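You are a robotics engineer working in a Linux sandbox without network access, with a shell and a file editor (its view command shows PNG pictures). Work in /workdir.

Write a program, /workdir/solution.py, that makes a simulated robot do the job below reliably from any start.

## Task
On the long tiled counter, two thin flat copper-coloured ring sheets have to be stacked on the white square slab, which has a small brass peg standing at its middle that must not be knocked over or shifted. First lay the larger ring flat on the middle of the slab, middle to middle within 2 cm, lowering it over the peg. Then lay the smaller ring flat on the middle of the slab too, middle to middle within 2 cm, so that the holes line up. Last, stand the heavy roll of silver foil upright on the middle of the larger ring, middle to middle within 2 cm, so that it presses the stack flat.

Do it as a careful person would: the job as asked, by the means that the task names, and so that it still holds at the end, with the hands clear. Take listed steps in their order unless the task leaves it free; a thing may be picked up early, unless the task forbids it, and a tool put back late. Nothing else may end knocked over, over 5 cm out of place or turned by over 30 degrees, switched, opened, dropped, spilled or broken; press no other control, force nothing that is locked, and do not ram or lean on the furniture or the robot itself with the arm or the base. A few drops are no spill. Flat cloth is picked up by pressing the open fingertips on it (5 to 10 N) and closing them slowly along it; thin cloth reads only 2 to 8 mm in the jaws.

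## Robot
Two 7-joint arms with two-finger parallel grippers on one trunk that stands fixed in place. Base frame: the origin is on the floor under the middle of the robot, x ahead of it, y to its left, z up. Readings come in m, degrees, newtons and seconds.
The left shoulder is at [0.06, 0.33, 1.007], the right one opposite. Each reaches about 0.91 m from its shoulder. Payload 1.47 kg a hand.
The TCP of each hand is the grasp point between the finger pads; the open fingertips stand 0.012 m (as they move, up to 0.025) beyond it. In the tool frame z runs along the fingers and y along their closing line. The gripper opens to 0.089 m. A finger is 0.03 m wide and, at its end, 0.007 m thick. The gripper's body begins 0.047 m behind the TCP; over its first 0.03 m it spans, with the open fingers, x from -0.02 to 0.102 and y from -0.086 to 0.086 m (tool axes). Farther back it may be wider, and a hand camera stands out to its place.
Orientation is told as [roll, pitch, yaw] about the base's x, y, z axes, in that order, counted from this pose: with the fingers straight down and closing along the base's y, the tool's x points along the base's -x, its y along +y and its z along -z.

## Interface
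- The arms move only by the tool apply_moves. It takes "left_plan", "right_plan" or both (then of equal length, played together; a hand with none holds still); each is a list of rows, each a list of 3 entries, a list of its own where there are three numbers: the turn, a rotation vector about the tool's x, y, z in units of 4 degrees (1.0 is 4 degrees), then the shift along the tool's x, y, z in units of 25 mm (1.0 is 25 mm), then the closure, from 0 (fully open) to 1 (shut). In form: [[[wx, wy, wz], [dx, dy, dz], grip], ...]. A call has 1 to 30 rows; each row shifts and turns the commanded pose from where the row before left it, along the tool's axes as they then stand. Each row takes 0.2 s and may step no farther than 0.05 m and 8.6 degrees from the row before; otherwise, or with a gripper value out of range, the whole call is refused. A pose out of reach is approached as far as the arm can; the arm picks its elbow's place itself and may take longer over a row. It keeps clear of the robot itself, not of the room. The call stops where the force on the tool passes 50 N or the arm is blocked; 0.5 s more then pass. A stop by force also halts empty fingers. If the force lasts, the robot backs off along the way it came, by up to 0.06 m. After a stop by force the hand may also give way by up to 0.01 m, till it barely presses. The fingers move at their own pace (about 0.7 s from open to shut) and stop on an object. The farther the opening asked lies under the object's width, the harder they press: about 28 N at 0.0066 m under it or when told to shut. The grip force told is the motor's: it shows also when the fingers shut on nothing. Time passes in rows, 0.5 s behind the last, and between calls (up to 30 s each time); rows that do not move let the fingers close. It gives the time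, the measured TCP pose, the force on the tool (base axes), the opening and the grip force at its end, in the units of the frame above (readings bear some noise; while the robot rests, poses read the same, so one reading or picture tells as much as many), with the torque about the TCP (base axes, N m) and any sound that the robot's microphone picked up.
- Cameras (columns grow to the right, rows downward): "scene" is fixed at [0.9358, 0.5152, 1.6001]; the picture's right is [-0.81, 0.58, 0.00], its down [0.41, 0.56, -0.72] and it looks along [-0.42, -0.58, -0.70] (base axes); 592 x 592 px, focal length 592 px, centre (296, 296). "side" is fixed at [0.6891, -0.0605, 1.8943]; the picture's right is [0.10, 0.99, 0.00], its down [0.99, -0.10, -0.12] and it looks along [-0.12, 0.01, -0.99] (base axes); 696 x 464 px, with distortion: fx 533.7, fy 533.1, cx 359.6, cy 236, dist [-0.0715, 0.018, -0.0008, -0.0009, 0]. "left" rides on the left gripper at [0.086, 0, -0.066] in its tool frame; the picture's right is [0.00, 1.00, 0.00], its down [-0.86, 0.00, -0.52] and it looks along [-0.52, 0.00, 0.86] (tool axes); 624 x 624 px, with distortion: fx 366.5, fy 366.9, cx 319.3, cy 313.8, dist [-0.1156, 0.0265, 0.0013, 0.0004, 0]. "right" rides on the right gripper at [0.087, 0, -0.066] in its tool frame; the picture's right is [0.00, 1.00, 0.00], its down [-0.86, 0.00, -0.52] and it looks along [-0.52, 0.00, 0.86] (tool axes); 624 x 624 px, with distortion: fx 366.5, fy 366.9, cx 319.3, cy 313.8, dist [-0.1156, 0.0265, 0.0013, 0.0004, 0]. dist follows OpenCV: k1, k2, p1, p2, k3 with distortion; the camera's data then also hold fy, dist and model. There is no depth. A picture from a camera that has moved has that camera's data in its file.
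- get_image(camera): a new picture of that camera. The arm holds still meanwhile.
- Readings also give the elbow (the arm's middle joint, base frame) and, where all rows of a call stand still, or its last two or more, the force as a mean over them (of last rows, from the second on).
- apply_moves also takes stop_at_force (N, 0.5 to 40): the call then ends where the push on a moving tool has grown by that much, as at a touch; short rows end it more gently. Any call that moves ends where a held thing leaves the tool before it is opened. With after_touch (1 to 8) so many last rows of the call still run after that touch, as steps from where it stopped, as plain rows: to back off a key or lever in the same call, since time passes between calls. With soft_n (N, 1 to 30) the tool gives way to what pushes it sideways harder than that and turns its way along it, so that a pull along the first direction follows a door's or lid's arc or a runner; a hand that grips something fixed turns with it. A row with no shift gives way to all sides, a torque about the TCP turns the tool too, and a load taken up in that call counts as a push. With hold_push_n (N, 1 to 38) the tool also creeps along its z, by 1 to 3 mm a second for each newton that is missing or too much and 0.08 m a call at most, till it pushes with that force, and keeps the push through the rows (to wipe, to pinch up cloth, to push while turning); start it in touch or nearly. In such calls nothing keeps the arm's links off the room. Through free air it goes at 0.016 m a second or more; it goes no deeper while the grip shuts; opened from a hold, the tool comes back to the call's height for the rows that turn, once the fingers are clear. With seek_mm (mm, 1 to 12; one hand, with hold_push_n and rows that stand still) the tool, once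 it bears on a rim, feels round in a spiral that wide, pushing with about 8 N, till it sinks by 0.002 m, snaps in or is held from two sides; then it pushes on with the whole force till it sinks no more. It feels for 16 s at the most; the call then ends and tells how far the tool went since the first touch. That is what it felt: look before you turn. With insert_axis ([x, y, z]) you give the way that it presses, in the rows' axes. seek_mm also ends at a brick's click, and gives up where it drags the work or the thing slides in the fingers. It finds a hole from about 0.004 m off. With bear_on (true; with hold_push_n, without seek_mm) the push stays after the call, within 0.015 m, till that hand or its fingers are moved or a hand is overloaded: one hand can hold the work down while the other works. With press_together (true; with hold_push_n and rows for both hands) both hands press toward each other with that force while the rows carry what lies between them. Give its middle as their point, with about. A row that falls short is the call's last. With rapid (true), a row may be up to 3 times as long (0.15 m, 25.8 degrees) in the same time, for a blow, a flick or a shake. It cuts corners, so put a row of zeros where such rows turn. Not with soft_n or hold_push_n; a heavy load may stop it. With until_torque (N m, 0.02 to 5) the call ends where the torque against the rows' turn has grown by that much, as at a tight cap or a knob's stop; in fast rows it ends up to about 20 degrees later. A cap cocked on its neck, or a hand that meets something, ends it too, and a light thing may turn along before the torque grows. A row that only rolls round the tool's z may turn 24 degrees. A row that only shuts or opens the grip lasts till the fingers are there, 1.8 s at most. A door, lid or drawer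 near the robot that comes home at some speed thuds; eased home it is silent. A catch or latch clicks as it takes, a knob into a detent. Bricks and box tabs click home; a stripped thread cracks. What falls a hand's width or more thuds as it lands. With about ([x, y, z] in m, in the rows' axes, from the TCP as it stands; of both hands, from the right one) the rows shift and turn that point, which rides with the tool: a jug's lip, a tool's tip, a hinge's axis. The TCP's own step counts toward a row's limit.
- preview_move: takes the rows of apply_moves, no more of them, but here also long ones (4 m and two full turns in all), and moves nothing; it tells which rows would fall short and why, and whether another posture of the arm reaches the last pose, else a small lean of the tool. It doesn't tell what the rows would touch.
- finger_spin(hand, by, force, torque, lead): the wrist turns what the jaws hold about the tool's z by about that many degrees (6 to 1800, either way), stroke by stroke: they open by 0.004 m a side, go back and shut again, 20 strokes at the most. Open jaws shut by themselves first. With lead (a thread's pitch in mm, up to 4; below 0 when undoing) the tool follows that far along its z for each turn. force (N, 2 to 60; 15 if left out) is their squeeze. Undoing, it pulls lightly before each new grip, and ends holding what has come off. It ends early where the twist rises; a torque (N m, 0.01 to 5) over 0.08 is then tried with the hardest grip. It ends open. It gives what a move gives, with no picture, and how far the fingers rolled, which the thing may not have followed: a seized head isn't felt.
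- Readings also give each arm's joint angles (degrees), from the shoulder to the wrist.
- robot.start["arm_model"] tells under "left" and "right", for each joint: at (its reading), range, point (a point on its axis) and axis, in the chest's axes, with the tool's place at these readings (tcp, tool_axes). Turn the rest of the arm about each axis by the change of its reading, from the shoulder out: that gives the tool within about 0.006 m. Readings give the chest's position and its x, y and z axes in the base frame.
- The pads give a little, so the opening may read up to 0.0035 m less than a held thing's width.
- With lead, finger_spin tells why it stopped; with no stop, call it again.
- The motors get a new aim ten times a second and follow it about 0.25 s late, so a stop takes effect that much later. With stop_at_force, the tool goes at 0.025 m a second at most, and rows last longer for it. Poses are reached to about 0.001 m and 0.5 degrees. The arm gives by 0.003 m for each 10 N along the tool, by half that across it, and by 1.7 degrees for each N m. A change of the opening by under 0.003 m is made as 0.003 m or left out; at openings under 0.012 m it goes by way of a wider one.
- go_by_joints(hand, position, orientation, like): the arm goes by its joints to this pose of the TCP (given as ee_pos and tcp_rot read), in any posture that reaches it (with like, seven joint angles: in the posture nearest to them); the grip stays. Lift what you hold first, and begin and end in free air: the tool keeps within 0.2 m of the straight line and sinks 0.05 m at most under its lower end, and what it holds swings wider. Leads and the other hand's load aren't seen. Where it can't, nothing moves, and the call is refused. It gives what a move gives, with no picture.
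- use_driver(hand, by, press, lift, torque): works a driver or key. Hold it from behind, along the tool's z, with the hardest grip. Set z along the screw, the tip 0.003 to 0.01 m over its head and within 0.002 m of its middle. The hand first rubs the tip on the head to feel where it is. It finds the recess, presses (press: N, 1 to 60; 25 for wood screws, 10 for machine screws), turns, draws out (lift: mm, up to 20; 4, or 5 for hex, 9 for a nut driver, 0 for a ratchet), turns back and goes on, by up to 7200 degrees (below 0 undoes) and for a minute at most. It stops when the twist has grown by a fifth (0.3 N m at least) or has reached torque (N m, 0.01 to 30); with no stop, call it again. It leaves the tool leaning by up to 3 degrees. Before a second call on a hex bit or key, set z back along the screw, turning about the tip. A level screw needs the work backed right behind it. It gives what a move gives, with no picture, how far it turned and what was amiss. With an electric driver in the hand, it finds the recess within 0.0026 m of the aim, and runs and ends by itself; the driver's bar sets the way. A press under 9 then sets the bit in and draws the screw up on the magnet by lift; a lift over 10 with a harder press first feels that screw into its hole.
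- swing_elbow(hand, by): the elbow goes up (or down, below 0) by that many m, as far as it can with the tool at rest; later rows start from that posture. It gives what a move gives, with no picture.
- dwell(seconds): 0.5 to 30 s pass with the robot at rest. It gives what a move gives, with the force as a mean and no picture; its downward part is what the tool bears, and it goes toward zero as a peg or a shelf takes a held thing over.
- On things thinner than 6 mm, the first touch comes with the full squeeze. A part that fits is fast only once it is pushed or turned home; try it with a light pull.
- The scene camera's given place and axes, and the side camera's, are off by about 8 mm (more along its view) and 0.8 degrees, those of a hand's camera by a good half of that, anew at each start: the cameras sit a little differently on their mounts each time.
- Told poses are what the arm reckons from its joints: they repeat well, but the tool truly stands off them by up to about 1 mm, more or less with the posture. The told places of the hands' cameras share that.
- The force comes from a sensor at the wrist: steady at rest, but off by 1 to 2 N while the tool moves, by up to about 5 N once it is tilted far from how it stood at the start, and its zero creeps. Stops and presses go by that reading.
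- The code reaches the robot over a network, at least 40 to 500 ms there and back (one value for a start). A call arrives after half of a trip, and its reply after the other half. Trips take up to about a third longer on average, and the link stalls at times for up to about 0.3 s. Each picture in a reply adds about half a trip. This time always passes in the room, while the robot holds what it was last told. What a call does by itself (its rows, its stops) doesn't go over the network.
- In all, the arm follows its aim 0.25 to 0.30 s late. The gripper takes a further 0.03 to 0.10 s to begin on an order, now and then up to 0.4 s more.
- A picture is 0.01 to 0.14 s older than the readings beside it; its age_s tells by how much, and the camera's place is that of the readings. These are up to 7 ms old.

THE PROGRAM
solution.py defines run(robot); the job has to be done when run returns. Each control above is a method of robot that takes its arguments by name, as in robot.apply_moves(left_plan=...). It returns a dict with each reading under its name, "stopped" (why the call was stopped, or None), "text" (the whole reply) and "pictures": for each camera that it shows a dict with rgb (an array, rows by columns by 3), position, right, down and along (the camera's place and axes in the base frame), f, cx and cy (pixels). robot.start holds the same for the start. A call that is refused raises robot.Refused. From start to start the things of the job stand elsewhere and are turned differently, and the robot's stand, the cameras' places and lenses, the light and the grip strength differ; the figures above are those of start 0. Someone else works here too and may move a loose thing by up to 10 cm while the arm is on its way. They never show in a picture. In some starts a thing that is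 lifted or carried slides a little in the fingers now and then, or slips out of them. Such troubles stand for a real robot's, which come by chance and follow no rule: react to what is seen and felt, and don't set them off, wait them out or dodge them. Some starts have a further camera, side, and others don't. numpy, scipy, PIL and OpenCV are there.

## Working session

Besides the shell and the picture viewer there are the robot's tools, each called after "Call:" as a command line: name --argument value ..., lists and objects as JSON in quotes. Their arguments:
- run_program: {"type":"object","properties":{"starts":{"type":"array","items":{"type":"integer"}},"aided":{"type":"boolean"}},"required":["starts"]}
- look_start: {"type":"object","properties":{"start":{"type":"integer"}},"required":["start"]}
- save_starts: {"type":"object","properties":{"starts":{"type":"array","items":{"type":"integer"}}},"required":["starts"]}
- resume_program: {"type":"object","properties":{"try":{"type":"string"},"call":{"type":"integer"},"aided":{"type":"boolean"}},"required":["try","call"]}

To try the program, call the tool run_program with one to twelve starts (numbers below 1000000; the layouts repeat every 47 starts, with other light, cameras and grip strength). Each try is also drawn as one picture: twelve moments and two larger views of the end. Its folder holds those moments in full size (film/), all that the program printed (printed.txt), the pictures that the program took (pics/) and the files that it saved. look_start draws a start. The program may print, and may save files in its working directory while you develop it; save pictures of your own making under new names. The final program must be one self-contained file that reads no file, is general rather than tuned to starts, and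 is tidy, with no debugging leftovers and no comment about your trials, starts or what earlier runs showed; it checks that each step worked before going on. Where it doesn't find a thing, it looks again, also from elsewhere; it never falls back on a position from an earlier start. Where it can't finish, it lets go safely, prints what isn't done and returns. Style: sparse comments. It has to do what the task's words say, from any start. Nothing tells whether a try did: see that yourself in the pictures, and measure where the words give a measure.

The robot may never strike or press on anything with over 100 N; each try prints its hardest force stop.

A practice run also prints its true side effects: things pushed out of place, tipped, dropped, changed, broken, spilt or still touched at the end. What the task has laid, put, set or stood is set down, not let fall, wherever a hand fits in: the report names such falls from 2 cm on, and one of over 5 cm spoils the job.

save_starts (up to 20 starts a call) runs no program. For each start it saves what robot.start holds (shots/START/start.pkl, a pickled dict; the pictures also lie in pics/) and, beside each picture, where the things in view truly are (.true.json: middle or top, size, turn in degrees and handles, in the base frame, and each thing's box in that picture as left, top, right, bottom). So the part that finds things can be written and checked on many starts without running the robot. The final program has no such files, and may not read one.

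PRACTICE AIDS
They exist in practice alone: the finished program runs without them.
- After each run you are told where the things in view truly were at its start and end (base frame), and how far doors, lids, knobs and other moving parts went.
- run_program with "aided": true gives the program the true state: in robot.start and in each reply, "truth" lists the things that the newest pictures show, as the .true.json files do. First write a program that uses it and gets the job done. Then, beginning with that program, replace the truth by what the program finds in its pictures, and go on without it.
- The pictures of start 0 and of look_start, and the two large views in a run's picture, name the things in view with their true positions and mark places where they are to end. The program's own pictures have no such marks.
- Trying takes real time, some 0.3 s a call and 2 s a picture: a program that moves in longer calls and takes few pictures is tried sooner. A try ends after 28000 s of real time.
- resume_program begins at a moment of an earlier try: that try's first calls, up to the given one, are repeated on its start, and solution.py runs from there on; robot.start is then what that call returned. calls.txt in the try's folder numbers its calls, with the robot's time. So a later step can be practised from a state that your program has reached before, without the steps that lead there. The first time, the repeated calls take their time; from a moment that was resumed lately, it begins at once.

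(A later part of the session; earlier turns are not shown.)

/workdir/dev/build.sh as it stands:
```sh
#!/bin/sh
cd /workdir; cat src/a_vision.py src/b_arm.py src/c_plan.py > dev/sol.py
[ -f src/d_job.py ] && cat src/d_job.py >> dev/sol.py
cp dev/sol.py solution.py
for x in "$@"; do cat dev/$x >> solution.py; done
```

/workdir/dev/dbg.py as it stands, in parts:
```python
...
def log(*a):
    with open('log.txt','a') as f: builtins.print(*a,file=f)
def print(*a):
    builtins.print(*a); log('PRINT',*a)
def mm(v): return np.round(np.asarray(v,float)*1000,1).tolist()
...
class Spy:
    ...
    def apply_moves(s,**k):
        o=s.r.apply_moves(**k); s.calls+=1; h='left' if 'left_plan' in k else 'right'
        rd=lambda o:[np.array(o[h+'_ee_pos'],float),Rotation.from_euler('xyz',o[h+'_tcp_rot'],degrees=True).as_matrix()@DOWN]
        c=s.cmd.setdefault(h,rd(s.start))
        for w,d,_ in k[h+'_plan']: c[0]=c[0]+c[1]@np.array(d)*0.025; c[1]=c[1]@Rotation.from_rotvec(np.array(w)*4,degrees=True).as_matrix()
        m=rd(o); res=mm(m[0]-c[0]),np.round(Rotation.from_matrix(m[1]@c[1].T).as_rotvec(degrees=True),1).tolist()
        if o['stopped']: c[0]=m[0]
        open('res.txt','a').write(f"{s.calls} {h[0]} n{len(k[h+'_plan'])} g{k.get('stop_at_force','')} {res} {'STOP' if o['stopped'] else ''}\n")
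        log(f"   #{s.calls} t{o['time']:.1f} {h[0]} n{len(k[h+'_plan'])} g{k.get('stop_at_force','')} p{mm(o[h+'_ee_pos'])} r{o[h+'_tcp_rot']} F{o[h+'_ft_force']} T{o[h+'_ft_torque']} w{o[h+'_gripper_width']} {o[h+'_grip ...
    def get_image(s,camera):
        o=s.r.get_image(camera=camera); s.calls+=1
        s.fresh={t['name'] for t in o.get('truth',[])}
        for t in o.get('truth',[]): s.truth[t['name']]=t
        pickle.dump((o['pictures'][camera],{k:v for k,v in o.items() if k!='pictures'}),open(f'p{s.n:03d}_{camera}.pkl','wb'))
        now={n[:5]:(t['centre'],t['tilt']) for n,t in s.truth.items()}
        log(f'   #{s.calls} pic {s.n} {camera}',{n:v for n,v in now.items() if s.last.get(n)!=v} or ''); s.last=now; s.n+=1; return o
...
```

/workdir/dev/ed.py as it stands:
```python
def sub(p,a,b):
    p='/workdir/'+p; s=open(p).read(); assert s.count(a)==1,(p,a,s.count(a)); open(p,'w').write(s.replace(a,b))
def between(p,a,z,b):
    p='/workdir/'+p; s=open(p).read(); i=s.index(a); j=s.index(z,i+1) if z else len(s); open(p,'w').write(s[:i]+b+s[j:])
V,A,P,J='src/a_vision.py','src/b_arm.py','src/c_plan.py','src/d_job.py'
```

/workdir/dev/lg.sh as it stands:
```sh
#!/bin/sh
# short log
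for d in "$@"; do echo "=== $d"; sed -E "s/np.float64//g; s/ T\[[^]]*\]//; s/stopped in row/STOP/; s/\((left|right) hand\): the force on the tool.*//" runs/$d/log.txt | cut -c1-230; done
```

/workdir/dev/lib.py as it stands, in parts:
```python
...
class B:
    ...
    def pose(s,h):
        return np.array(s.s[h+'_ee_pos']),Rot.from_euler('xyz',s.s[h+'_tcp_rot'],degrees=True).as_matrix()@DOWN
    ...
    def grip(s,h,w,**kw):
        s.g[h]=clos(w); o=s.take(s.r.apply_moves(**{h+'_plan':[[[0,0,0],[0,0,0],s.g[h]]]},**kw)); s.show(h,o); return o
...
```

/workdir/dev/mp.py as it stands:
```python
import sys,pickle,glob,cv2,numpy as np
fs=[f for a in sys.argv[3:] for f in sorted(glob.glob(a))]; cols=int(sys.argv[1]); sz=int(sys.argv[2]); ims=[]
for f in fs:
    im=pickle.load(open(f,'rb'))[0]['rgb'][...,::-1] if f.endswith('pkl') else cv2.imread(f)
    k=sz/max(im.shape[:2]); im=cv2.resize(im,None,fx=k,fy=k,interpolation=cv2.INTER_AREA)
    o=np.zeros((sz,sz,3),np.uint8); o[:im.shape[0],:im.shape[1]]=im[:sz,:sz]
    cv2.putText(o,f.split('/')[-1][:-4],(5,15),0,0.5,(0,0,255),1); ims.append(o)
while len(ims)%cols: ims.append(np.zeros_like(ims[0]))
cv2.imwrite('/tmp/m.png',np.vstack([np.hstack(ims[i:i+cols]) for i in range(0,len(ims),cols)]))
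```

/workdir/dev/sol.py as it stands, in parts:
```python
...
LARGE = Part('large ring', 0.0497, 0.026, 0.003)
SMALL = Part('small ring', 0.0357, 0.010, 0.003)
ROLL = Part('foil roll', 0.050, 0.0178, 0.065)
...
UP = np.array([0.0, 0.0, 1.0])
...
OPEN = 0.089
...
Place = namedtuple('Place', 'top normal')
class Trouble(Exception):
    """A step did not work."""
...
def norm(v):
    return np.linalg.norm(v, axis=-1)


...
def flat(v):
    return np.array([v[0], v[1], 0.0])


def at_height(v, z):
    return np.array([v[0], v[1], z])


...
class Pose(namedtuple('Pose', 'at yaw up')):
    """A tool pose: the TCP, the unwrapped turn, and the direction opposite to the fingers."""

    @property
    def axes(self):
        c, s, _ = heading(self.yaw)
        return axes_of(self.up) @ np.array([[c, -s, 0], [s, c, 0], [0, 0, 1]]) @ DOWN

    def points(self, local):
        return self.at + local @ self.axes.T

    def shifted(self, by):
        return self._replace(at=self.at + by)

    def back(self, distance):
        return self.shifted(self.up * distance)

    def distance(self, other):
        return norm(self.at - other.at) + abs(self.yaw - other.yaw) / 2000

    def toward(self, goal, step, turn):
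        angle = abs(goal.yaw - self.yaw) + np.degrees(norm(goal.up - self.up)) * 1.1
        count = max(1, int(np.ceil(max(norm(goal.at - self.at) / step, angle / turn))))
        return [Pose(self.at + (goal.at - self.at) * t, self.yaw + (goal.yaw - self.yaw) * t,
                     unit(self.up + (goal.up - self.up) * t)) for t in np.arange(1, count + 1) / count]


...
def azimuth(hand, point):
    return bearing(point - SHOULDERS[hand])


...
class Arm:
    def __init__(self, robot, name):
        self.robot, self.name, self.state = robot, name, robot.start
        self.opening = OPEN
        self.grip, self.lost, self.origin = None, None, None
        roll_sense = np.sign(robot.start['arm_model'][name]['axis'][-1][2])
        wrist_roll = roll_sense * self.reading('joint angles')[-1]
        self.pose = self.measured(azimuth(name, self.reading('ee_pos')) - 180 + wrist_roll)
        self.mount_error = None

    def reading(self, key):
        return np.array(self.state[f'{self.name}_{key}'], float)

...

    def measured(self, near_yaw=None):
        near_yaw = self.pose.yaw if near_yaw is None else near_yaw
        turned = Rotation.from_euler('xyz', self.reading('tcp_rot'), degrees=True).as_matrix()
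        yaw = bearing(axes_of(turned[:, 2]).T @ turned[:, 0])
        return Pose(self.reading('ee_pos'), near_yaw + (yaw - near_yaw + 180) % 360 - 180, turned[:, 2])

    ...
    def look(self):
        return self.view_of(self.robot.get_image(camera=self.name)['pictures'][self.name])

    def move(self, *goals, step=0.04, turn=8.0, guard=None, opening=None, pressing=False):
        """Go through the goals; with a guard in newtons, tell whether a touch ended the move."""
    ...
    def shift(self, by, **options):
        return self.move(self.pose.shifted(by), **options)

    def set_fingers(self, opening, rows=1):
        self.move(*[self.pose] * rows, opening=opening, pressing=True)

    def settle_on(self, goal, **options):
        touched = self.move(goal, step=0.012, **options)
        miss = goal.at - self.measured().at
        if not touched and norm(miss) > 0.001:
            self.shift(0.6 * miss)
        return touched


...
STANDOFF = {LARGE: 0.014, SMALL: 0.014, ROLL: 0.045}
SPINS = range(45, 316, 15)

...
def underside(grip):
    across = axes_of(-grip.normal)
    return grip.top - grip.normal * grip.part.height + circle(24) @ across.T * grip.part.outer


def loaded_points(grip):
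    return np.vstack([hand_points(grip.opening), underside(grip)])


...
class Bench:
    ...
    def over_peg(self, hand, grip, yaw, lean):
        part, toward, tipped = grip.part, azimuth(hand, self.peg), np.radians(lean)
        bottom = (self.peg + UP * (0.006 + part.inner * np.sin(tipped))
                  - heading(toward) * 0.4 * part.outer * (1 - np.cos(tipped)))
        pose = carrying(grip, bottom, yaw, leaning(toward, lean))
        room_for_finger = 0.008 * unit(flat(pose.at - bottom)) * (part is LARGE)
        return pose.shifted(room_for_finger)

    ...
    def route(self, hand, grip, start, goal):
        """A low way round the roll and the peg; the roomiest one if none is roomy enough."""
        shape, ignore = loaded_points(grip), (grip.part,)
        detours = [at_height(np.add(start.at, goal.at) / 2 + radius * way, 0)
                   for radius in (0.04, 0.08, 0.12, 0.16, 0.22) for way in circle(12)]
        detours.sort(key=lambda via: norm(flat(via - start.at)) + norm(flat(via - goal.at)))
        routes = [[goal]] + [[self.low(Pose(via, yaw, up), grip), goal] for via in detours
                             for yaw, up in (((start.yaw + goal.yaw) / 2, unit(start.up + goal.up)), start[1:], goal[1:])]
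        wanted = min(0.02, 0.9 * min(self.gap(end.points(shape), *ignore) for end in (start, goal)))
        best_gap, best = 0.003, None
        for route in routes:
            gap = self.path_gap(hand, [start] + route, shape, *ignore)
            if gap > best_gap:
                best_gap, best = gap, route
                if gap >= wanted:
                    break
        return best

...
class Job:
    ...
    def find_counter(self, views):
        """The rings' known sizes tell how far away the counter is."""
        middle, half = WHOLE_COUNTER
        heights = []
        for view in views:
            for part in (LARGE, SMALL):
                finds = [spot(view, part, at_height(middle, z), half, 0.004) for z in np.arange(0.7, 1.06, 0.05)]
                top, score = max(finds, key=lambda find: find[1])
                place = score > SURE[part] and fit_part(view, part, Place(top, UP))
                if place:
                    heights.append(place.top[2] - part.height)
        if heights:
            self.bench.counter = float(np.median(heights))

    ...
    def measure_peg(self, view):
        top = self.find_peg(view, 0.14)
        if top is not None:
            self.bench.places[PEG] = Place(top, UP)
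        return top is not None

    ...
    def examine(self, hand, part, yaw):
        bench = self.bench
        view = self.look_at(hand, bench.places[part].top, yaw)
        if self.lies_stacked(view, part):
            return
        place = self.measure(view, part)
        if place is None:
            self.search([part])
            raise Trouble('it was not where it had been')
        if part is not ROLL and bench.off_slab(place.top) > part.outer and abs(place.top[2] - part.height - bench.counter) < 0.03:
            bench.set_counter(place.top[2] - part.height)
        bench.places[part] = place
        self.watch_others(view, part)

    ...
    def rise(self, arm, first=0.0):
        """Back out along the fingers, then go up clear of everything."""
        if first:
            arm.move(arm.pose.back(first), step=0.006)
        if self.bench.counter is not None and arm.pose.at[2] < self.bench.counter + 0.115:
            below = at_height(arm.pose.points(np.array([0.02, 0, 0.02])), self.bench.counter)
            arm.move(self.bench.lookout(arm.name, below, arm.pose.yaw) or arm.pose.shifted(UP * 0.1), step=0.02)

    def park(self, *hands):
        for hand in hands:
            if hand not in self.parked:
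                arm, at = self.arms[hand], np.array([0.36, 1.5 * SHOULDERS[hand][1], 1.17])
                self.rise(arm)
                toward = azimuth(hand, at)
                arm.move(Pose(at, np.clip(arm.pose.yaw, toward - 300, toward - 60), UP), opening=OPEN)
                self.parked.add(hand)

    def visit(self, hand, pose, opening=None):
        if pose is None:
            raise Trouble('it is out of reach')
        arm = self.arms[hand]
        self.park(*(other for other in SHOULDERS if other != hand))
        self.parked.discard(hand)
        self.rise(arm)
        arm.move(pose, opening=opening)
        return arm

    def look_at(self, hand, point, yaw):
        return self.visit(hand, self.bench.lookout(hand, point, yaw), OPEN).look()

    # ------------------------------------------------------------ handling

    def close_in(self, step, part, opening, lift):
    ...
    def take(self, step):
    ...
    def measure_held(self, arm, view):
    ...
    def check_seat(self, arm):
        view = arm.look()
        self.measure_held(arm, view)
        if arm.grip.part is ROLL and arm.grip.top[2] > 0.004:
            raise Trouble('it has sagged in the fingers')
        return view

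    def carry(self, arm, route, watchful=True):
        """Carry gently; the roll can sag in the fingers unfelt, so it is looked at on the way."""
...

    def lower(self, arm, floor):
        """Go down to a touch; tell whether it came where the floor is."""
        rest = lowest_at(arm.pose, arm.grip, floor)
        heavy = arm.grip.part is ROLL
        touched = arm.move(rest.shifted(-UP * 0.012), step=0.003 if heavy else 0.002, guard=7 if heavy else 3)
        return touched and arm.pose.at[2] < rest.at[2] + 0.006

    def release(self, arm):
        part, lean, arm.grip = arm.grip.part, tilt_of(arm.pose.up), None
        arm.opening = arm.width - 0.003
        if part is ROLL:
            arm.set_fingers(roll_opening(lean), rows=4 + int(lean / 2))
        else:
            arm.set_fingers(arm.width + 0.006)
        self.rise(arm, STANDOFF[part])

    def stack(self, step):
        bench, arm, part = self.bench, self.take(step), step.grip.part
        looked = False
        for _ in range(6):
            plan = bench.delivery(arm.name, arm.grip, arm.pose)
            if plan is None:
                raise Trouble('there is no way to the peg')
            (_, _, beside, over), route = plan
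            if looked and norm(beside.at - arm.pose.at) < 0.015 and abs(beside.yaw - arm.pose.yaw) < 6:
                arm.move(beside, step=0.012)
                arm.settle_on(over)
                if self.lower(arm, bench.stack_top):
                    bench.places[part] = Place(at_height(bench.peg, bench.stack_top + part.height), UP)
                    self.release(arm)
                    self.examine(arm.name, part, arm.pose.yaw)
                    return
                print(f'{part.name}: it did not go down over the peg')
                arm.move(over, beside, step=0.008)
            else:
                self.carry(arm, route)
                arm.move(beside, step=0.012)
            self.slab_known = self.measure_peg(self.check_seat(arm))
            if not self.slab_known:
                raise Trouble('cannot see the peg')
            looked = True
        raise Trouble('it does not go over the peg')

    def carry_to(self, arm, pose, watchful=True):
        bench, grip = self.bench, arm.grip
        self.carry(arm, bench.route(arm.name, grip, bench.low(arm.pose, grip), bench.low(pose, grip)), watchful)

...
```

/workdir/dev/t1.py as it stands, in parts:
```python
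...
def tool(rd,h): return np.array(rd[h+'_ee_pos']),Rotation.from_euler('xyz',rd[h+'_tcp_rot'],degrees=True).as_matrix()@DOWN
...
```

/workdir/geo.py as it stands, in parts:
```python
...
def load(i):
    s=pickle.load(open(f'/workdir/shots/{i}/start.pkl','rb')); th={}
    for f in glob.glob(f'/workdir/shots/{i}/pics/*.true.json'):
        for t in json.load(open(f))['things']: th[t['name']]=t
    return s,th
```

```bash
cd /workdir/dev; python3 - <<'E'
from ed import *
sub(A,"""        roll_sense = np.sign(robot.start['arm_model'][name]['axis'][-1][2])
        wrist_roll = roll_sense * self.reading('joint angles')[-1]
""","""        self.senses = np.sign(np.array(robot.start['arm_model'][name]['axis'])[:, 2])
        wrist_roll = self.senses[-1] * self.reading('joint angles')[-1]
""")
sub(A,"""    def measured(self, near_yaw=None):
""","""    @property
    def twist(self):
        \"\"\"How far the shoulder is turned from the hand; much of it brings the joint to its stop on a long reach.\"\"\"
        return abs(self.senses[0] * self.reading('joint angles')[0] - azimuth(self.name, self.pose.at))

    def untwist(self):
        like = self.reading('joint angles') * [0, 0, 0, 1, 0, 1, 1]
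        like[0] = self.senses[0] * azimuth(self.name, self.pose.at)
        with suppress(self.robot.Refused):
            self.state = self.robot.go_by_joints(hand=self.name, position=self.reading('ee_pos').tolist(),
                                                 orientation=self.reading('tcp_rot').tolist(), like=like.tolist())
            self.pose = self.measured()

    def measured(self, near_yaw=None):
""")
between(A,"    def settle_on(",None,'''    def settle_on(self, goal):
        self.move(goal, step=0.012)
        miss = goal.at - self.measured().at
        if norm(miss) > 0.001:
            self.shift(0.6 * miss)
        if norm(flat(goal.at - self.measured().at)) > 0.003:
            raise Trouble(f'the {self.name} arm did not quite get there')
''')
sub(P,"""        bottom = (self.peg + UP * (0.006 + part.inner * np.sin(tipped))
""","""        bottom = (self.peg + UP * (HEADROOM[part] + part.inner * np.sin(tipped))
""")
sub(P,"""SPINS = range""","""HEADROOM = {LARGE: 0.006, SMALL: 0.006, ROLL: 0.024}
SPINS = range""")
sub(P,"""        shape, ignore = loaded_points(grip), (grip.part,)
        detours""","""        sagged = underside(grip) + [0, 0, 0.02 * (grip.part is ROLL)]
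        shape, ignore = np.vstack([loaded_points(grip), sagged]), (grip.part,)
        detours""")
sub(J,"""                arm.move(Pose(at, np.clip(arm.pose.yaw, toward - 300, toward - 60), UP), opening=OPEN)
""","""                arm.move(Pose(at, np.clip(arm.pose.yaw, toward - 300, toward - 60), UP), opening=OPEN)
                if arm.twist > 30:
                    arm.untwist()
""")
sub(J,"""        self.parked.discard(hand)
        self.rise(arm)
        arm.move(pose, opening=opening)
        return arm
""","""        self.parked.discard(hand)
        self.rise(arm)
        if arm.twist < 90:
            arm.move(pose, opening=opening)
        if arm.twist > 70:
            self.park(hand)
            self.parked.discard(hand)
            arm.move(pose, opening=opening)
        return arm
""")
between(J,"    def lower(self, arm, floor):","    def release(",'''    def lower(self, arm, floor):
        """Go down to a touch; tell whether it came where the floor is."""
        def height():
            return arm.pose.points(loaded_points(arm.grip))[:, 2].min() - floor

        heavy = arm.grip.part is ROLL
        for _ in range(3 if heavy else 1):
            touched = arm.shift(-UP * (height() + 0.012), step=0.003 if heavy else 0.002, guard=7 if heavy else 3)
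            if heavy and height() > 0.004:
                self.measure_held(arm, arm.look())
            if height() < 0.006:
                return touched
            arm.shift(UP * 0.002)
        return False

''')
between(J,"    def stack(self, step):","    def carry_to(",'''    def bring_to_peg(self, arm):
        """Carry the part to beside the peg and measure both in one picture."""
        bench = self.bench
        for looks in range(5):
            plan = bench.delivery(arm.name, arm.grip, arm.pose)
            if plan is None:
                break
            delivery, route = plan
            if looks and arm.pose.distance(delivery.beside) < 0.02:
                return delivery
            self.carry(arm, route)
            arm.move(delivery.beside, step=0.012)
            self.slab_known = self.measure_peg(self.check_seat(arm))
            if not self.slab_known:
                raise Trouble('cannot see the peg')
        raise Trouble('there is no way to the peg')

    def stack(self, step):
        bench, arm, part = self.bench, self.take(step), step.grip.part
        _, _, beside, over = self.bring_to_peg(arm)
        try:
            arm.move(beside, step=0.012)
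            arm.settle_on(over)
            if not self.lower(arm, bench.stack_top):
                raise Trouble('it did not go down over the peg')
        except Trouble:
            if arm.grip:
                clear = arm.pose._replace(at=at_height(arm.pose.at, over.at[2] + 0.01))
                arm.move(clear, beside.shifted(UP * 0.01), step=0.008)
            raise
        bench.places[part] = Place(at_height(bench.peg, bench.stack_top + part.height), UP)
        self.release(arm)
        self.examine(arm.name, part, arm.pose.yaw)

''')
E
grep -n "settle_on" ../src/*.py; cat p1.py | head -50
```

```text
../src/b_arm.py:156:    def settle_on(self, goal):
../src/d_job.py:244:        arm.settle_on(pose.shifted(lift * 0.999))
../src/d_job.py:365:            arm.settle_on(over)
import sys,time; sys.path[:0]=['/workdir','/workdir/dev']
from sol import *
from geo import load
import multiprocessing as mp
NM={LARGE:'large bath ring',SMALL:'small bath ring',ROLL:'foil roll',PEG:'brass weight'}
ZT={LARGE:.893,SMALL:.893,ROLL:.955,PEG:.923}
def one(a):
    st,seed=a
    s,th=load(st); b=Bench(); b.counter=0.89
    b.places={p:Place(at_height(th[NM[p]]['centre'],ZT[p]),UP) for p in NM}
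    for c in('scene','left','right'): b.note_bare(View(s['pictures'][c]))
    rng=np.random.default_rng(st*100+seed); line=f'{st:2d}/{seed} '; t0=time.time(); bad=False
    for part in PARTS:
        if seed:
            for _ in range(100):
                q=b.places[part].top+heading(rng.uniform(0,360))*rng.uniform(0.04,0.1)
                if b.gap(at_height(q,0.89)+circle(24)*part.outer,part)>0.01 and q[0]>0.47 and min(norm(flat(q-x)) for x in SHOULDERS.values())<0.88:
                    b.places[part]=Place(q,UP); break
        line+='| '+part.name[0].upper()+': '
        for k in range(4):
            step=b.next_step(part)
            if step is None: line+='NONE '+str(b.places[part].top.round(2))+str(b.places[ROLL].top.round(2)); bad=True; break
            if isinstance(step,Drag):
                d=step; way=d.end.at-d.pose.at; line+=f'drag{d.hand[0]}({tilt_of(d.pose.up):.0f},{norm(way)*100:.0f}cm) '
                b.places[part]=Place(b.places[part].top+way-unit(way)*(0.014 if part is LARGE else 0.005),UP)
            elif isinstance(step,Relay):
                g,pose=step,step.end; q=pose.points(g.grip.top); line+=f'relay{g.hand[0]}({q[0]:.2f},{q[1]:.2f}) '; b.places[part]=Place(q,UP)
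            else:
                g=step; d,r=b.delivery(g.hand,g.grip,g.pose)
                line+=f'{g.hand[0]} sp{azimuth(g.hand,b.places[part].top)-g.pose.yaw:.0f}'+(f' pl{tilt_of(g.pose.up):.0f}' if g.pose.up[2]<0.999 else '')+f' dy{d.over.yaw-g.pose.yaw:.0f}'+(f' LEAN{d.lean}' if d.lean else '')+(' NOROUTE' if r is None else ' via' if len(r)>1 else '')+' '
                bad|=r is None
                break
        b.stack.append(part); b.places[part]=Place(at_height(b.peg,b.stack_top),UP)
    return ('BAD ' if bad else '')+line+f' {time.time()-t0:.0f}s'
if __name__=='__main__':
    seeds=eval(sys.argv[1])
    for l in mp.Pool(2).imap(one,[(st,k) for k in seeds for st in range(47)]): print(l,flush=True)
```

```bash
cd /workdir/dev; python3 - <<'E'
from ed import *
sub(J,"""        if place is None:
            raise Trouble('cannot see how it lies in the fingers')
        arm.grip = grip._replace(top=(place.top - tool.at) @ tool.axes, normal=place.normal @ tool.axes)
""","""        if place:
            arm.grip = grip._replace(top=(place.top - tool.at) @ tool.axes, normal=place.normal @ tool.axes)
        return bool(place)
""")
sub(J,"""        self.measure_held(arm, view)
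        if arm.grip.part""","""        if not self.measure_held(arm, view):
            raise Trouble('cannot see how it lies in the fingers')
        if arm.grip.part""")
sub('dev/dbg.py',"""{o[h+'_gripper_force']}",""","""{o[h+'_gripper_force']} j{round(o[h+'_joint angles'][0])},{round(o[h+'_joint angles'][1])}",""")
sub('dev/dbg.py',"""    def get_image(s,camera):""","""    def go_by_joints(s,**k):
        o=s.r.go_by_joints(**k); s.calls+=1; log(f"   #{s.calls} UNTWIST",k['hand'],o[k['hand']+'_joint angles'],o['stopped']); return o
    def get_image(s,camera):""")
E
cd ..; cp dev/sol.py /tmp/old_sol.py; python3 dev/p1.py '[0]' > /tmp/p_old.txt; sh dev/build.sh dbg.py; python3 dev/p1.py '[0]' > /tmp/p_new.txt; diff <(sed 's/ [0-9]*s$//' /tmp/p_old.txt) <(sed 's/ [0-9]*s$//' /tmp/p_new.txt) | grep '^[<>]' | awk -F'|' '{print $1,$4}' | sort -k2,2n -s | cut -c1-100
```

```text
<  0/0   F: relayr(0.54,-0.16) l sp90 dy14 LEAN11 
>  0/0   F: relayr(0.54,-0.16) l sp90 dy14 LEAN12 
<  2/0   F: r sp90 dy26 LEAN5 
>  2/0   F: r sp90 dy16 LEAN6 
< 14/0   F: r sp90 dy17 LEAN4 
> 14/0   F: r sp90 dy7 LEAN5 
< 16/0   F: relayr(0.56,-0.08) l sp90 dy8 LEAN9 
> 16/0   F: relayr(0.56,-0.08) l sp90 dy8 LEAN10 
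< 33/0   F: r sp90 dy8 LEAN16 
> 33/0   F: r sp90 dy8 LEAN17 
< 41/0   F: relayr(0.52,-0.18) l sp90 dy32 
> 41/0   F: relayr(0.52,-0.18) l sp90 dy17 
< 43/0   F: relayr(0.52,-0.18) l sp90 dy30 
> 43/0   F: relayr(0.52,-0.18) l sp90 dy15 
```

```bash
cd /workdir; for d in runs/01[789]* runs/02[0-3]*; do [ -f $d/log.txt ] && python3 - $d <<'E'
import sys,re,numpy as np
d=sys.argv[1]; part=None; held=False; out=[]
for l in open(d+'/log.txt'):
    if l.startswith('STEP'): part=l.split()[1]
    if l.startswith('peg') and held: stage='traverse'
    m=re.match(r'\s+#(\d+) t([\d.]+) . n(\d+) g(\S*) p\[(.*?)\].* w([\d.]+) ([-\d.]+)',l)
    if m:
        p=np.array(eval(m[5])); w=float(m[6]); f=float(m[7])
        if held: dist+=np.linalg.norm(p-last)
        if held and 'left the tool' in l: out.append(f'{part[0]}:SLIP@{dist:.0f}{stage[0]}'); held=False
        elif held and f<5: out.append(f'{part[0]}:{dist:.0f}'); held=False
        elif not held and f>15 and w>0.015: held=True; dist=0; stage='carry'
        last=p
if any('SLIP' in o for o in out): print(d[5:],' '.join(out)[:200])
E
done
```

```text
018_start0 l:SLIP@101c l:310 s:SLIP@109c s:SLIP@67c s:SLIP@73c s:SLIP@95c s:SLIP@79c s:75
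018_start10 l:SLIP@94c l:284 s:253 f:615 f:622 f:626 f:SLIP@235c f:188 f:198 f:189 f:195
018_start13 l:SLIP@19c l:222 s:78 s:314 f:504
020_start0 l:357 s:SLIP@131c s:134 s:320 f:175 f:383
020_start25 l:19 l:SLIP@109c l:147 s:258 f:191 f:405 f:437 f:188 f:185 f:188 f:40 f:1 f:75 f:168 f:186 f:184 f:189 f:187 f:183 f:41 f:2 f:176 f:94
021_start10 l:328 s:315 f:SLIP@42c f:443
021_start25 l:SLIP@18c l:SLIP@55c l:220 s:260 f:440
022_start22 l:101 l:11 l:SLIP@112t s:101 s:47 s:44 s:186 f:251
023_start15 l:SLIP@18c l:SLIP@274t s:165 s:SLIP@61c s:283 f:387
023_start17 l:19 l:SLIP@125c l:138 s:259 f:613
023_start2 l:SLIP@41c l:260 s:SLIP@232t f:485
023_start3 l:274 s:SLIP@75c s:226 f:465
023_start5 l:19 l:SLIP@104c l:269 s:SLIP@104c s:108 s:344 f:176 f:168 f:396
```

```bash
cd /workdir; sh dev/lg.sh 023_start15 | grep -B6 -A16 "left the tool" | sed -n '24,50p' | cut -c1-200; cat > dev/scen2.py <<'E'


# ---- forced drops while crossing over the peg
_settle=Arm.settle_on
_left={LARGE:2,SMALL:2,ROLL:0}
_rng=np.random.default_rng()
def settle_on(arm,goal):
    if arm.grip and _left[arm.grip.part]:
        part=arm.grip.part; _left[part]-=1
        f=_rng.uniform(0.05,0.8)
        arm.move(arm.pose.shifted((goal.at-arm.pose.at)*f),step=0.012)
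        log('DROP',part.name,'left',mm(norm(goal.at-arm.pose.at)))
        arm.grip,arm.lost=None,arm.grip
        arm.opening=arm.width; arm.set_fingers(arm.width+0.008)
        raise Trouble('forced drop')
    return _settle(arm,goal)
Arm.settle_on=settle_on
_advance=Job.advance
def advance(self,part):
    if part is ROLL or self.robot.calls>170: raise SystemError
    return _advance(self,part)
Job.advance=advance
_work=Job.work
def work(self):
    with suppress(SystemError): _work(self)
Job.work=work
E
sh dev/build.sh dbg.py scen2.py
```

```text
   #33 t72.9 l n1 g p[751.2, 373.0, 914.1] r[0.1, 0.0, -86.3] F[0.1, 0.0, 1.6] w0.0415 0.0 
   #34 t74.4 l n1 g p[751.1, 373.0, 915.3] r[0.1, 0.0, -86.4] F[-0.7, 0.0, 3.9] w0.0255 21.2 
--
   #38 t87.3 l n2 g p[681.4, 231.7, 954.1] r[-0.3, 0.1, 118.9] F[0.2, -0.1, -1.1] w0.0248 20.7 
   #39 pic 7 left {'large': ([0.652, 0.216, 0.929], 1)}
held [-1.2, 33.8, 22.5] [-0. -0. -1.] err [-0.7, 0.4, 1.0]
peg True [679.8, 147.6, 923.4] err [-0.2, 0.6, 0.9]
   #40 t89.2 l n1 g p[683.4, 228.0, 954.5] r[-0.3, 0.0, 118.9] F[0.0, -0.2, -1.0] w0.0248 20.9 
   #41 t91.3 l n6 g p[718.4, 165.8, 954.2] r[-0.3, 0.0, 118.9] F[-0.2, 0.0, -1.1] w0.0248 21.3 
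   #42 t92.7 l n1 g p[717.5, 165.7, 956.0] r[-0.2, 0.1, 118.9] F[0.0, -0.1, 0.0] w0.0 10.5 STOP 1 (left hand): the held thing left the tool; the commanded pose is now the measured one
PRINT large ring: it slipped out of the fingers
   #43 t94.2 l n3 g p[717.6, 165.9, 969.7] r[-0.2, 0.1, 118.9] F[-0.2, 0.0, -0.2] w0.0 11.6 
   #44 t95.8 l n3 g p[710.8, 167.0, 1015.7] r[-2.3, 2.1, 118.8] F[-0.2, -0.2, -0.2] w0.0 10.8 
STEP large ring None 0.1s
   #45 t98.2 l n7 g p[667.5, 156.1, 1016.2] r[-0.2, 0.2, 164.7] F[0.0, -0.4, 0.2] w0.0887 0.0 
   #46 pic 8 left {'large': ([0.676, 0.152, 0.903], 0)}
STACKED large ring [-4.8, 5.5, -18.0]
STEP small ring ('Relay', 'right', [704.3, -141.7, 906.2], -164, 0, [600.0, -80.0, 906.2]) 0.2s
   #47 t102.6 l n13 g p[356.3, 491.5, 1169.8] r[-0.1, 0.3, 164.5] F[-0.2, -0.2, -0.4] w0.0887 0.1 
   #48 t106.3 r n13 g p[684.9, -146.6, 1014.6] r[0.2, -0.2, -163.7] F[-0.4, -0.1, -0.5] w0.0887 0.1 
   #49 pic 9 right 
measure small ring ([705.4, -141.0, 893.4], (0.0), 'err [0.4, -1.0, 0.9]')
STEP small ring ('Relay', 'right', [705.4, -141.0, 906.2], -164, 0, [600.0, -80.0, 906.2]) 0.2s
   #50 t108.9 r n1 g p[686.2, -146.7, 1015.2] r[0.2, -0.1, -163.7] F[-0.4, 0.1, -0.1] w0.0788 0.1 
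   #51 t113.8 r n20 g8 p[706.3, -141.0, 919.1] r[0.2, -0.2, -163.7] F[-0.2, -0.1, 0.0] w0.0788 0.1 
   #52 pic 10 right 
--
```

Call:
run_program --starts '[6,7,11,19,12,4]' --aided true

```text
start 6: the program ran to its end; ended at 216 s after 102 calls; force stops 0; side effects: weight was to be left alone; picture: runs/026_start6/film.png
truly, at the start (base frame, m): large bath ring middle [0.647, 0.398, 0.891], turned -33.0 degrees; ointment slab middle [0.68, 0.172, 0.896], turned -90.0 degrees; small bath ring middle [0.739, -0.002, 0.891], turned -4.0 degrees; foil roll middle [0.526, -0.143, 0.922], turned 115.0 degrees; brass weight middle [0.68, 0.172, 0.912], turned 180.0 degrees
truly, at the end (base frame, m): large bath ring middle [0.664, 0.222, 0.903], turned -49.0 degrees; ointment slab middle [0.68, 0.172, 0.896], turned -90.0 degrees; small bath ring middle [0.739, -0.002, 0.891], turned -4.0 degrees; foil roll middle [0.526, -0.143, 0.922], turned 115.0 degrees; brass weight middle [0.672, 0.205, 0.912], turned 171.0 degrees
large ring: forced drop
large ring: forced drop
large ring: there is no way to the peg
large ring: there is no way to the peg
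large ring: there is no way to the peg
large ring: no hand can get at it
large ring: no hand can get at it
large ring: no hand can get at it
Not stacked: large ring, small ring, foil roll

start 7: the program ran to its end; ended at 125 s after 55 calls; force stops 0; side effects: large bath ring was let fall 3 cm into its place; picture: runs/026_start7/film.png
truly, at the start (base frame, m): large bath ring middle [0.483, 0.113, 0.891], turned 103.0 degrees; ointment slab middle [0.68, -0.074, 0.896], turned -90.0 degrees; small bath ring middle [0.637, -0.328, 0.891], turned -46.0 degrees; foil roll middle [0.623, -0.45, 0.922], turned -8.0 degrees; brass weight middle [0.68, -0.074, 0.912], turned 180.0 degrees
truly, at the end (base frame, m): large bath ring middle [0.65, -0.027, 0.903], turned 99.0 degrees; ointment slab middle [0.68, -0.074, 0.896], turned -90.0 degrees; small bath ring middle [0.637, -0.328, 0.891], turned -46.0 degrees; foil roll middle [0.623, -0.45, 0.922], turned -8.0 degrees; brass weight middle [0.68, -0.074, 0.912], turned 180.0 degrees
large ring: it has been moved
large ring: forced drop
large ring: forced drop
large ring: no hand can get at it
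large ring: no hand can get at it
large ring: no hand can get at it
Not stacked: large ring, small ring, foil roll

start 11: the program ran to its end; ended at 130 s after 58 calls; force stops 0; side effects: none; picture: runs/026_start11/film.png
truly, at the start (base frame, m): large bath ring middle [0.704, 0.194, 0.891], turned -86.0 degrees; ointment slab middle [0.68, -0.081, 0.896], turned -90.0 degrees; small bath ring middle [0.766, -0.249, 0.891], turned -45.0 degrees; foil roll middle [0.694, -0.394, 0.922], turned -158.0 degrees; brass weight middle [0.68, -0.081, 0.912], turned 180.0 degrees
truly, at the end (base frame, m): large bath ring middle [0.677, -0.028, 0.903], turned -111.0 degrees; ointment slab middle [0.68, -0.081, 0.896], turned -90.0 degrees; small bath ring middle [0.766, -0.249, 0.891], turned -45.0 degrees; foil roll middle [0.694, -0.394, 0.922], turned -158.0 degrees; brass weight middle [0.68, -0.092, 0.912], turned -178.0 degrees
large ring: it has been moved
large ring: forced drop
large ring: forced drop
large ring: no hand can get at it
large ring: no hand can get at it
large ring: no hand can get at it
Not stacked: large ring, small ring, foil roll

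start 19: the program ran to its end; ended at 236 s after 129 calls; force stops 0; side effects: none; picture: runs/026_start19/film.png
truly, at the start (base frame, m): large bath ring middle [0.637, 0.109, 0.891], turned 131.0 degrees; ointment slab middle [0.68, -0.094, 0.896], turned -90.0 degrees; small bath ring middle [0.876, -0.302, 0.891], turned -123.0 degrees; foil roll middle [0.597, -0.422, 0.922], turned -99.0 degrees; brass weight middle [0.68, -0.094, 0.912], turned 180.0 degrees
truly, at the end (base frame, m): large bath ring middle [0.674, -0.1, 0.903], turned 82.0 degrees; ointment slab middle [0.68, -0.094, 0.896], turned -90.0 degrees; small bath ring middle [0.673, -0.138, 0.906], turned -31.0 degrees; foil roll middle [0.597, -0.422, 0.922], turned -99.0 degrees; brass weight middle [0.68, -0.094, 0.912], turned 180.0 degrees
large ring: forced drop
large ring: forced drop
small ring: forced drop
small ring: no hand can get at it
small ring: cannot find the small ring
small ring: cannot find the small ring
Not stacked: small ring, foil roll

start 12: the program ran to its end; ended at 137 s after 55 calls; force stops 0; side effects: none; picture: runs/026_start12/film.png
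truly, at the start (base frame, m): large bath ring middle [0.82, 0.182, 0.891], turned -117.0 degrees; ointment slab middle [0.68, -0.06, 0.896], turned -90.0 degrees; small bath ring middle [0.728, -0.305, 0.891], turned 162.0 degrees; foil roll middle [0.524, -0.297, 0.922], turned 98.0 degrees; brass weight middle [0.68, -0.06, 0.912], turned 180.0 degrees
truly, at the end (base frame, m): large bath ring middle [0.693, -0.007, 0.903], turned -130.0 degrees; ointment slab middle [0.68, -0.06, 0.896], turned -90.0 degrees; small bath ring middle [0.728, -0.305, 0.891], turned 162.0 degrees; foil roll middle [0.524, -0.297, 0.922], turned 98.0 degrees; brass weight middle [0.68, -0.06, 0.912], turned 180.0 degrees
large ring: the fingertip found no counter
large ring: forced drop
large ring: no hand can get at it
large ring: no hand can get at it
large ring: no hand can get at it
Not stacked: large ring, small ring, foil roll

start 4: the program ran to its end; ended at 110 s after 48 calls; force stops 0; side effects: large bath ring was let fall 3 cm into its place; picture: runs/026_start4/film.png
truly, at the start (base frame, m): large bath ring middle [0.584, 0.33, 0.891], turned 57.0 degrees; ointment slab middle [0.73, 0.126, 0.896], turned -90.0 degrees; small bath ring middle [0.542, -0.101, 0.891], turned 77.0 degrees; foil roll middle [0.597, -0.238, 0.922], turned 155.0 degrees; brass weight middle [0.73, 0.126, 0.912], turned 180.0 degrees
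truly, at the end (base frame, m): large bath ring middle [0.709, 0.179, 0.903], turned 54.0 degrees; ointment slab middle [0.73, 0.126, 0.896], turned -90.0 degrees; small bath ring middle [0.542, -0.101, 0.891], turned 77.0 degrees; foil roll middle [0.597, -0.238, 0.922], turned 155.0 degrees; brass weight middle [0.73, 0.126, 0.912], turned 180.0 degrees
large ring: forced drop
large ring: forced drop
large ring: no hand can get at it
large ring: no hand can get at it
large ring: no hand can get at it
Not stacked: large ring, small ring, foil roll
```

```bash
cd /workdir; for s in 6 7 11 19 12 4; do echo == $s; sh dev/lg.sh 026_start$s | grep -E "DROP|pic .*\{|^measure|fingertip" | awk '/DROP|fingertip/{f=1} f' | head -14| cut -c1-150; done; ls runs/026_start19/*.pkl runs/026_start6/*.pkl | wc -l
```

```text
== 6
DROP large ring left 61.8
   #25 pic 4 left {'large': ([0.669, 0.233, 0.903], 0)}
measure large ring ([668.3, 232.6, 905.7], (0.0), 'err [-0.7, -0.4, 1.2]')
measure large ring ([668.3, 233.1, 905.2], (0.0), 'err [-0.7, 0.1, 0.7]')
   #37 pic 6 left {'large': ([0.669, 0.243, 0.931], 0)}
DROP large ring left 15.4
   #44 pic 7 left {'large': ([0.669, 0.186, 0.903], 0)}
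measure large ring ([668.5, 185.9, 905.6], (0.0), 'err [-0.5, -0.1, 1.1]')
measure large ring ([668.6, 185.7, 905.5], (0.0), 'err [-0.4, -0.3, 1.0]')
   #56 pic 9 left {'large': ([0.612, 0.198, 0.93], 0), 'brass': ([0.609, 0.179, 0.912], 0)}
   #63 pic 10 left {'large': ([0.668, 0.186, 0.903], 0), 'brass': ([0.684, 0.176, 0.912], 0)}
measure large ring ([667.5, 185.8, 905.4], (0.0), 'err [-0.5, -0.2, 0.9]')
measure large ring ([668.1, 186.0, 905.2], (0.0), 'err [0.1, 0.0, 0.7]')
   #75 pic 12 left {'large': ([0.664, 0.221, 0.931], 0), 'brass': ([0.673, 0.204, 0.912], 0)}
== 7
DROP large ring left 45.7
   #32 pic 6 right {'large': ([0.653, -0.037, 0.914], 14)}
measure large ring ([651.7, -37.3, 916.3], (13.4), 'err [-1.3, -0.3, 0.8]')
measure large ring ([651.4, -37.1, 915.0], (13.1), 'err [-1.6, -0.1, -0.5]')
   #42 pic 8 right {'large': ([0.643, -0.011, 0.936], 1)}
DROP large ring left 54.9
   #49 pic 9 right {'large': ([0.65, -0.027, 0.903], 0)}
measure large ring ([649.1, -28.3, 904.9], (0.0), 'err [-0.9, -1.3, 0.4]')
measure large ring ([649.4, -28.6, 905.0], (0.0), 'err [-0.6, -1.6, 0.5]')
measure large ring ([649.4, -28.6, 905.0], (0.0), 'err [-0.6, -1.6, 0.5]')
== 11
DROP large ring left 37.3
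   #34 pic 6 right {'large': ([0.686, -0.043, 0.915], 15)}
measure large ring ([686.4, -41.6, 914.7], (14.5), 'err [0.4, 1.4, -1.8]')
measure large ring ([687.7, -42.8, 916.2], (14.2), 'err [1.7, 0.2, -0.3]')
   #46 pic 9 right {'large': ([0.68, -0.01, 0.935], 0)}
DROP large ring left 54.2
   #53 pic 10 right {'large': ([0.677, -0.028, 0.903], 0), 'brass': ([0.68, -0.092, 0.912], 0)}
measure large ring ([678.7, -27.7, 905.8], (0.0), 'err [1.7, 0.3, 1.3]')
measure large ring ([678.5, -27.4, 905.7], (0.0), 'err [1.5, 0.6, 1.2]')
measure large ring ([678.5, -27.4, 905.7], (0.0), 'err [1.5, 0.6, 1.2]')
== 19
DROP large ring left 64.3
   #24 pic 4 right {'large': ([0.665, -0.032, 0.903], 0)}
measure large ring ([667.5, -31.5, 905.8], (0.0), 'err [2.5, 0.5, 1.3]')
measure large ring ([667.4, -31.2, 905.3], (0.0), 'err [2.4, 0.8, 0.8]')
   #36 pic 6 right {'large': ([0.649, -0.032, 0.93], 0)}
DROP large ring left 63.4
   #43 pic 7 right {'large': ([0.649, -0.039, 0.903], 0)}
measure large ring ([651.4, -39.0, 905.5], (0.0), 'err [2.4, -0.0, 1.0]')
measure large ring ([651.5, -37.7, 905.4], (0.0), 'err [2.5, 1.3, 0.9]')
   #55 pic 9 right {'large': ([0.635, -0.041, 0.93], 0)}
   #64 pic 10 right {'large': ([0.674, -0.1, 0.903], 0)}
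measure small ring ([877.7, -299.8, 895.6], (0.0), 'err [1.7, 2.2, 3.1]')
measure small ring ([877.3, -300.1, 894.3], (0.0), 'err [1.3, 1.9, 1.8]')
   #80 pic 14 right {'small': ([0.725, -0.3, 0.891], 0)}
== 12
PRINT large ring: the fingertip found no counter
measure large ring ([820.5, 182.5, 893.1], (0.0), 'err [0.5, 0.5, 0.6]')
measure large ring ([820.3, 182.8, 893.1], (0.0), 'err [0.3, 0.8, 0.6]')
   #30 pic 5 left {'large': ([0.776, 0.195, 0.891], 0)}
measure large ring ([776.9, 194.9, 893.2], (0.0), 'err [0.9, -0.1, 0.7]')
measure large ring ([776.9, 195.2, 892.9], (0.0), 'err [0.9, 0.2, 0.4]')
   #42 pic 7 left {'large': ([0.691, 0.01, 0.93], 0)}
DROP large ring left 54.3
   #50 pic 8 right {'large': ([0.693, -0.007, 0.903], 0)}
measure large ring ([691.2, -7.0, 906.0], (0.0), 'err [-1.8, -0.0, 1.5]')
measure large ring ([691.0, -7.2, 905.9], (0.0), 'err [-2.0, -0.2, 1.4]')
measure large ring ([691.0, -7.2, 905.9], (0.0), 'err [-2.0, -0.2, 1.4]')
== 4
DROP large ring left 32.5
   #25 pic 4 left {'large': ([0.722, 0.159, 0.916], 16)}
measure large ring ([722.9, 159.8, 917.5], (16.1), 'err [0.9, 0.8, -0.0]')
measure large ring ([721.9, 158.9, 917.7], (15.8), 'err [-0.1, -0.1, 0.2]')
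   #35 pic 6 left {'large': ([0.706, 0.195, 0.934], 1)}
DROP large ring left 55.4
   #42 pic 7 left {'large': ([0.709, 0.179, 0.903], 0)}
measure large ring ([710.1, 179.2, 905.4], (0.0), 'err [1.1, 0.2, 0.9]')
measure large ring ([710.2, 178.9, 905.5], (0.0), 'err [1.2, -0.1, 1.0]')
measure large ring ([710.2, 178.8, 905.4], (0.0), 'err [1.2, -0.2, 0.9]')
51
```

```bash
cd /workdir; sh dev/lg.sh 026_start19 | awk '/DROP small/{f=1} f' | grep -v "^   #[0-9]* t" | head -20 | cut -c1-200;  sh dev/lg.sh 026_start12 | grep -B8 -A3 "found no counter" | cut -c1-200; rm -f /tmp/q_*; python3 - <<'E'
import pickle,cv2,numpy as np,glob
for f in ['026_start19/p016','026_start19/p017','026_start19/p018','026_start7/p006','026_start4/p004','026_start11/p010']:
    g=glob.glob('/workdir/runs/'+f+'*.pkl')[0]
    im=np.ascontiguousarray(pickle.load(open(g,'rb'))[0]['rgb'][...,::-1])
    cv2.imwrite('/tmp/q_'+f.replace('/','_')+'.png',im)
E
python3 dev/mp.py 3 620 '/tmp/q_026*.png'
```

```text
DROP small ring left 43.5
PRINT small ring: forced drop
STEP small ring None 0.1s
   #99 pic 18 right {'small': ([0.673, -0.138, 0.906], 0)}
measure small ring ([697.6, -98.5, 917.2], (36.5), 'err [24.6, 39.5, 9.7]')
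STEP small ring None 0.1s
PRINT small ring: no hand can get at it
STEP small ring None 0.1s
   #101 pic 19 right 
measure small ring None
   #103 UNTWIST right [-25.8, -22.5, -2.2, 105.4, -0.7, 97.0, -47.8] None
   #104 pic 20 scene 
   #105 pic 21 side 
   #107 pic 22 left 
   #109 pic 23 left 
   #112 pic 24 right 
   #114 pic 25 right 
PRINT small ring: cannot find the small ring
STEP small ring None 0.1s
   #116 pic 26 right 
STEP large ring ('Drag', 'left', [823.1, 182.0, 919.1], -191, 25, [749.5, 203.3, 919.1]) 0.2s
   #9 t26.9 l n1 g p[769.0, 192.8, 1011.2] r[0.2, 15.3, 169.1] F[0.4, -0.6, -0.4] w0.0137 0.1 j3,43 
   #10 t31.6 l n19 g8 p[824.5, 182.6, 935.2] r[0.2, 25.4, 169.2] F[0.1, -0.8, -0.4] w0.0137 0.0 j3,49 
   #11 pic 2 left 
measure large ring ([820.2, 182.6, 893.1], (0.0), 'err [0.2, 0.6, 0.6]')
   #12 t33.0 l n1 g p[824.3, 182.5, 935.1] r[0.2, 25.4, 169.1] F[0.1, -0.8, -0.4] w0.0137 0.2 j3,49 
   #13 t34.0 l n1 g p[823.1, 182.4, 933.7] r[0.2, 25.4, 169.1] F[-0.1, -1.2, -0.5] w0.0137 0.0 j3,49 
   #14 t36.6 l n9 g2.5 p[824.4, 181.9, 918.7] r[0.2, 25.4, 169.1] F[-0.2, -1.2, 1.4] w0.0137 0.0 j3,50 
PRINT large ring: the fingertip found no counter
   #15 t38.0 l n3 g p[818.8, 182.6, 929.9] r[0.2, 25.4, 169.2] F[0.3, -1.0, -0.8] w0.0137 0.1 j3,48 
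   #16 t39.7 l n5 g p[786.2, 188.8, 1006.7] r[-0.2, 18.1, 169.0] F[0.1, -0.7, -0.9] w0.0137 0.1 j4,45 
STEP large ring ('Drag', 'left', [823.2, 182.0, 919.1], -191, 25, [749.5, 203.3, 919.1]) 0.3s
```

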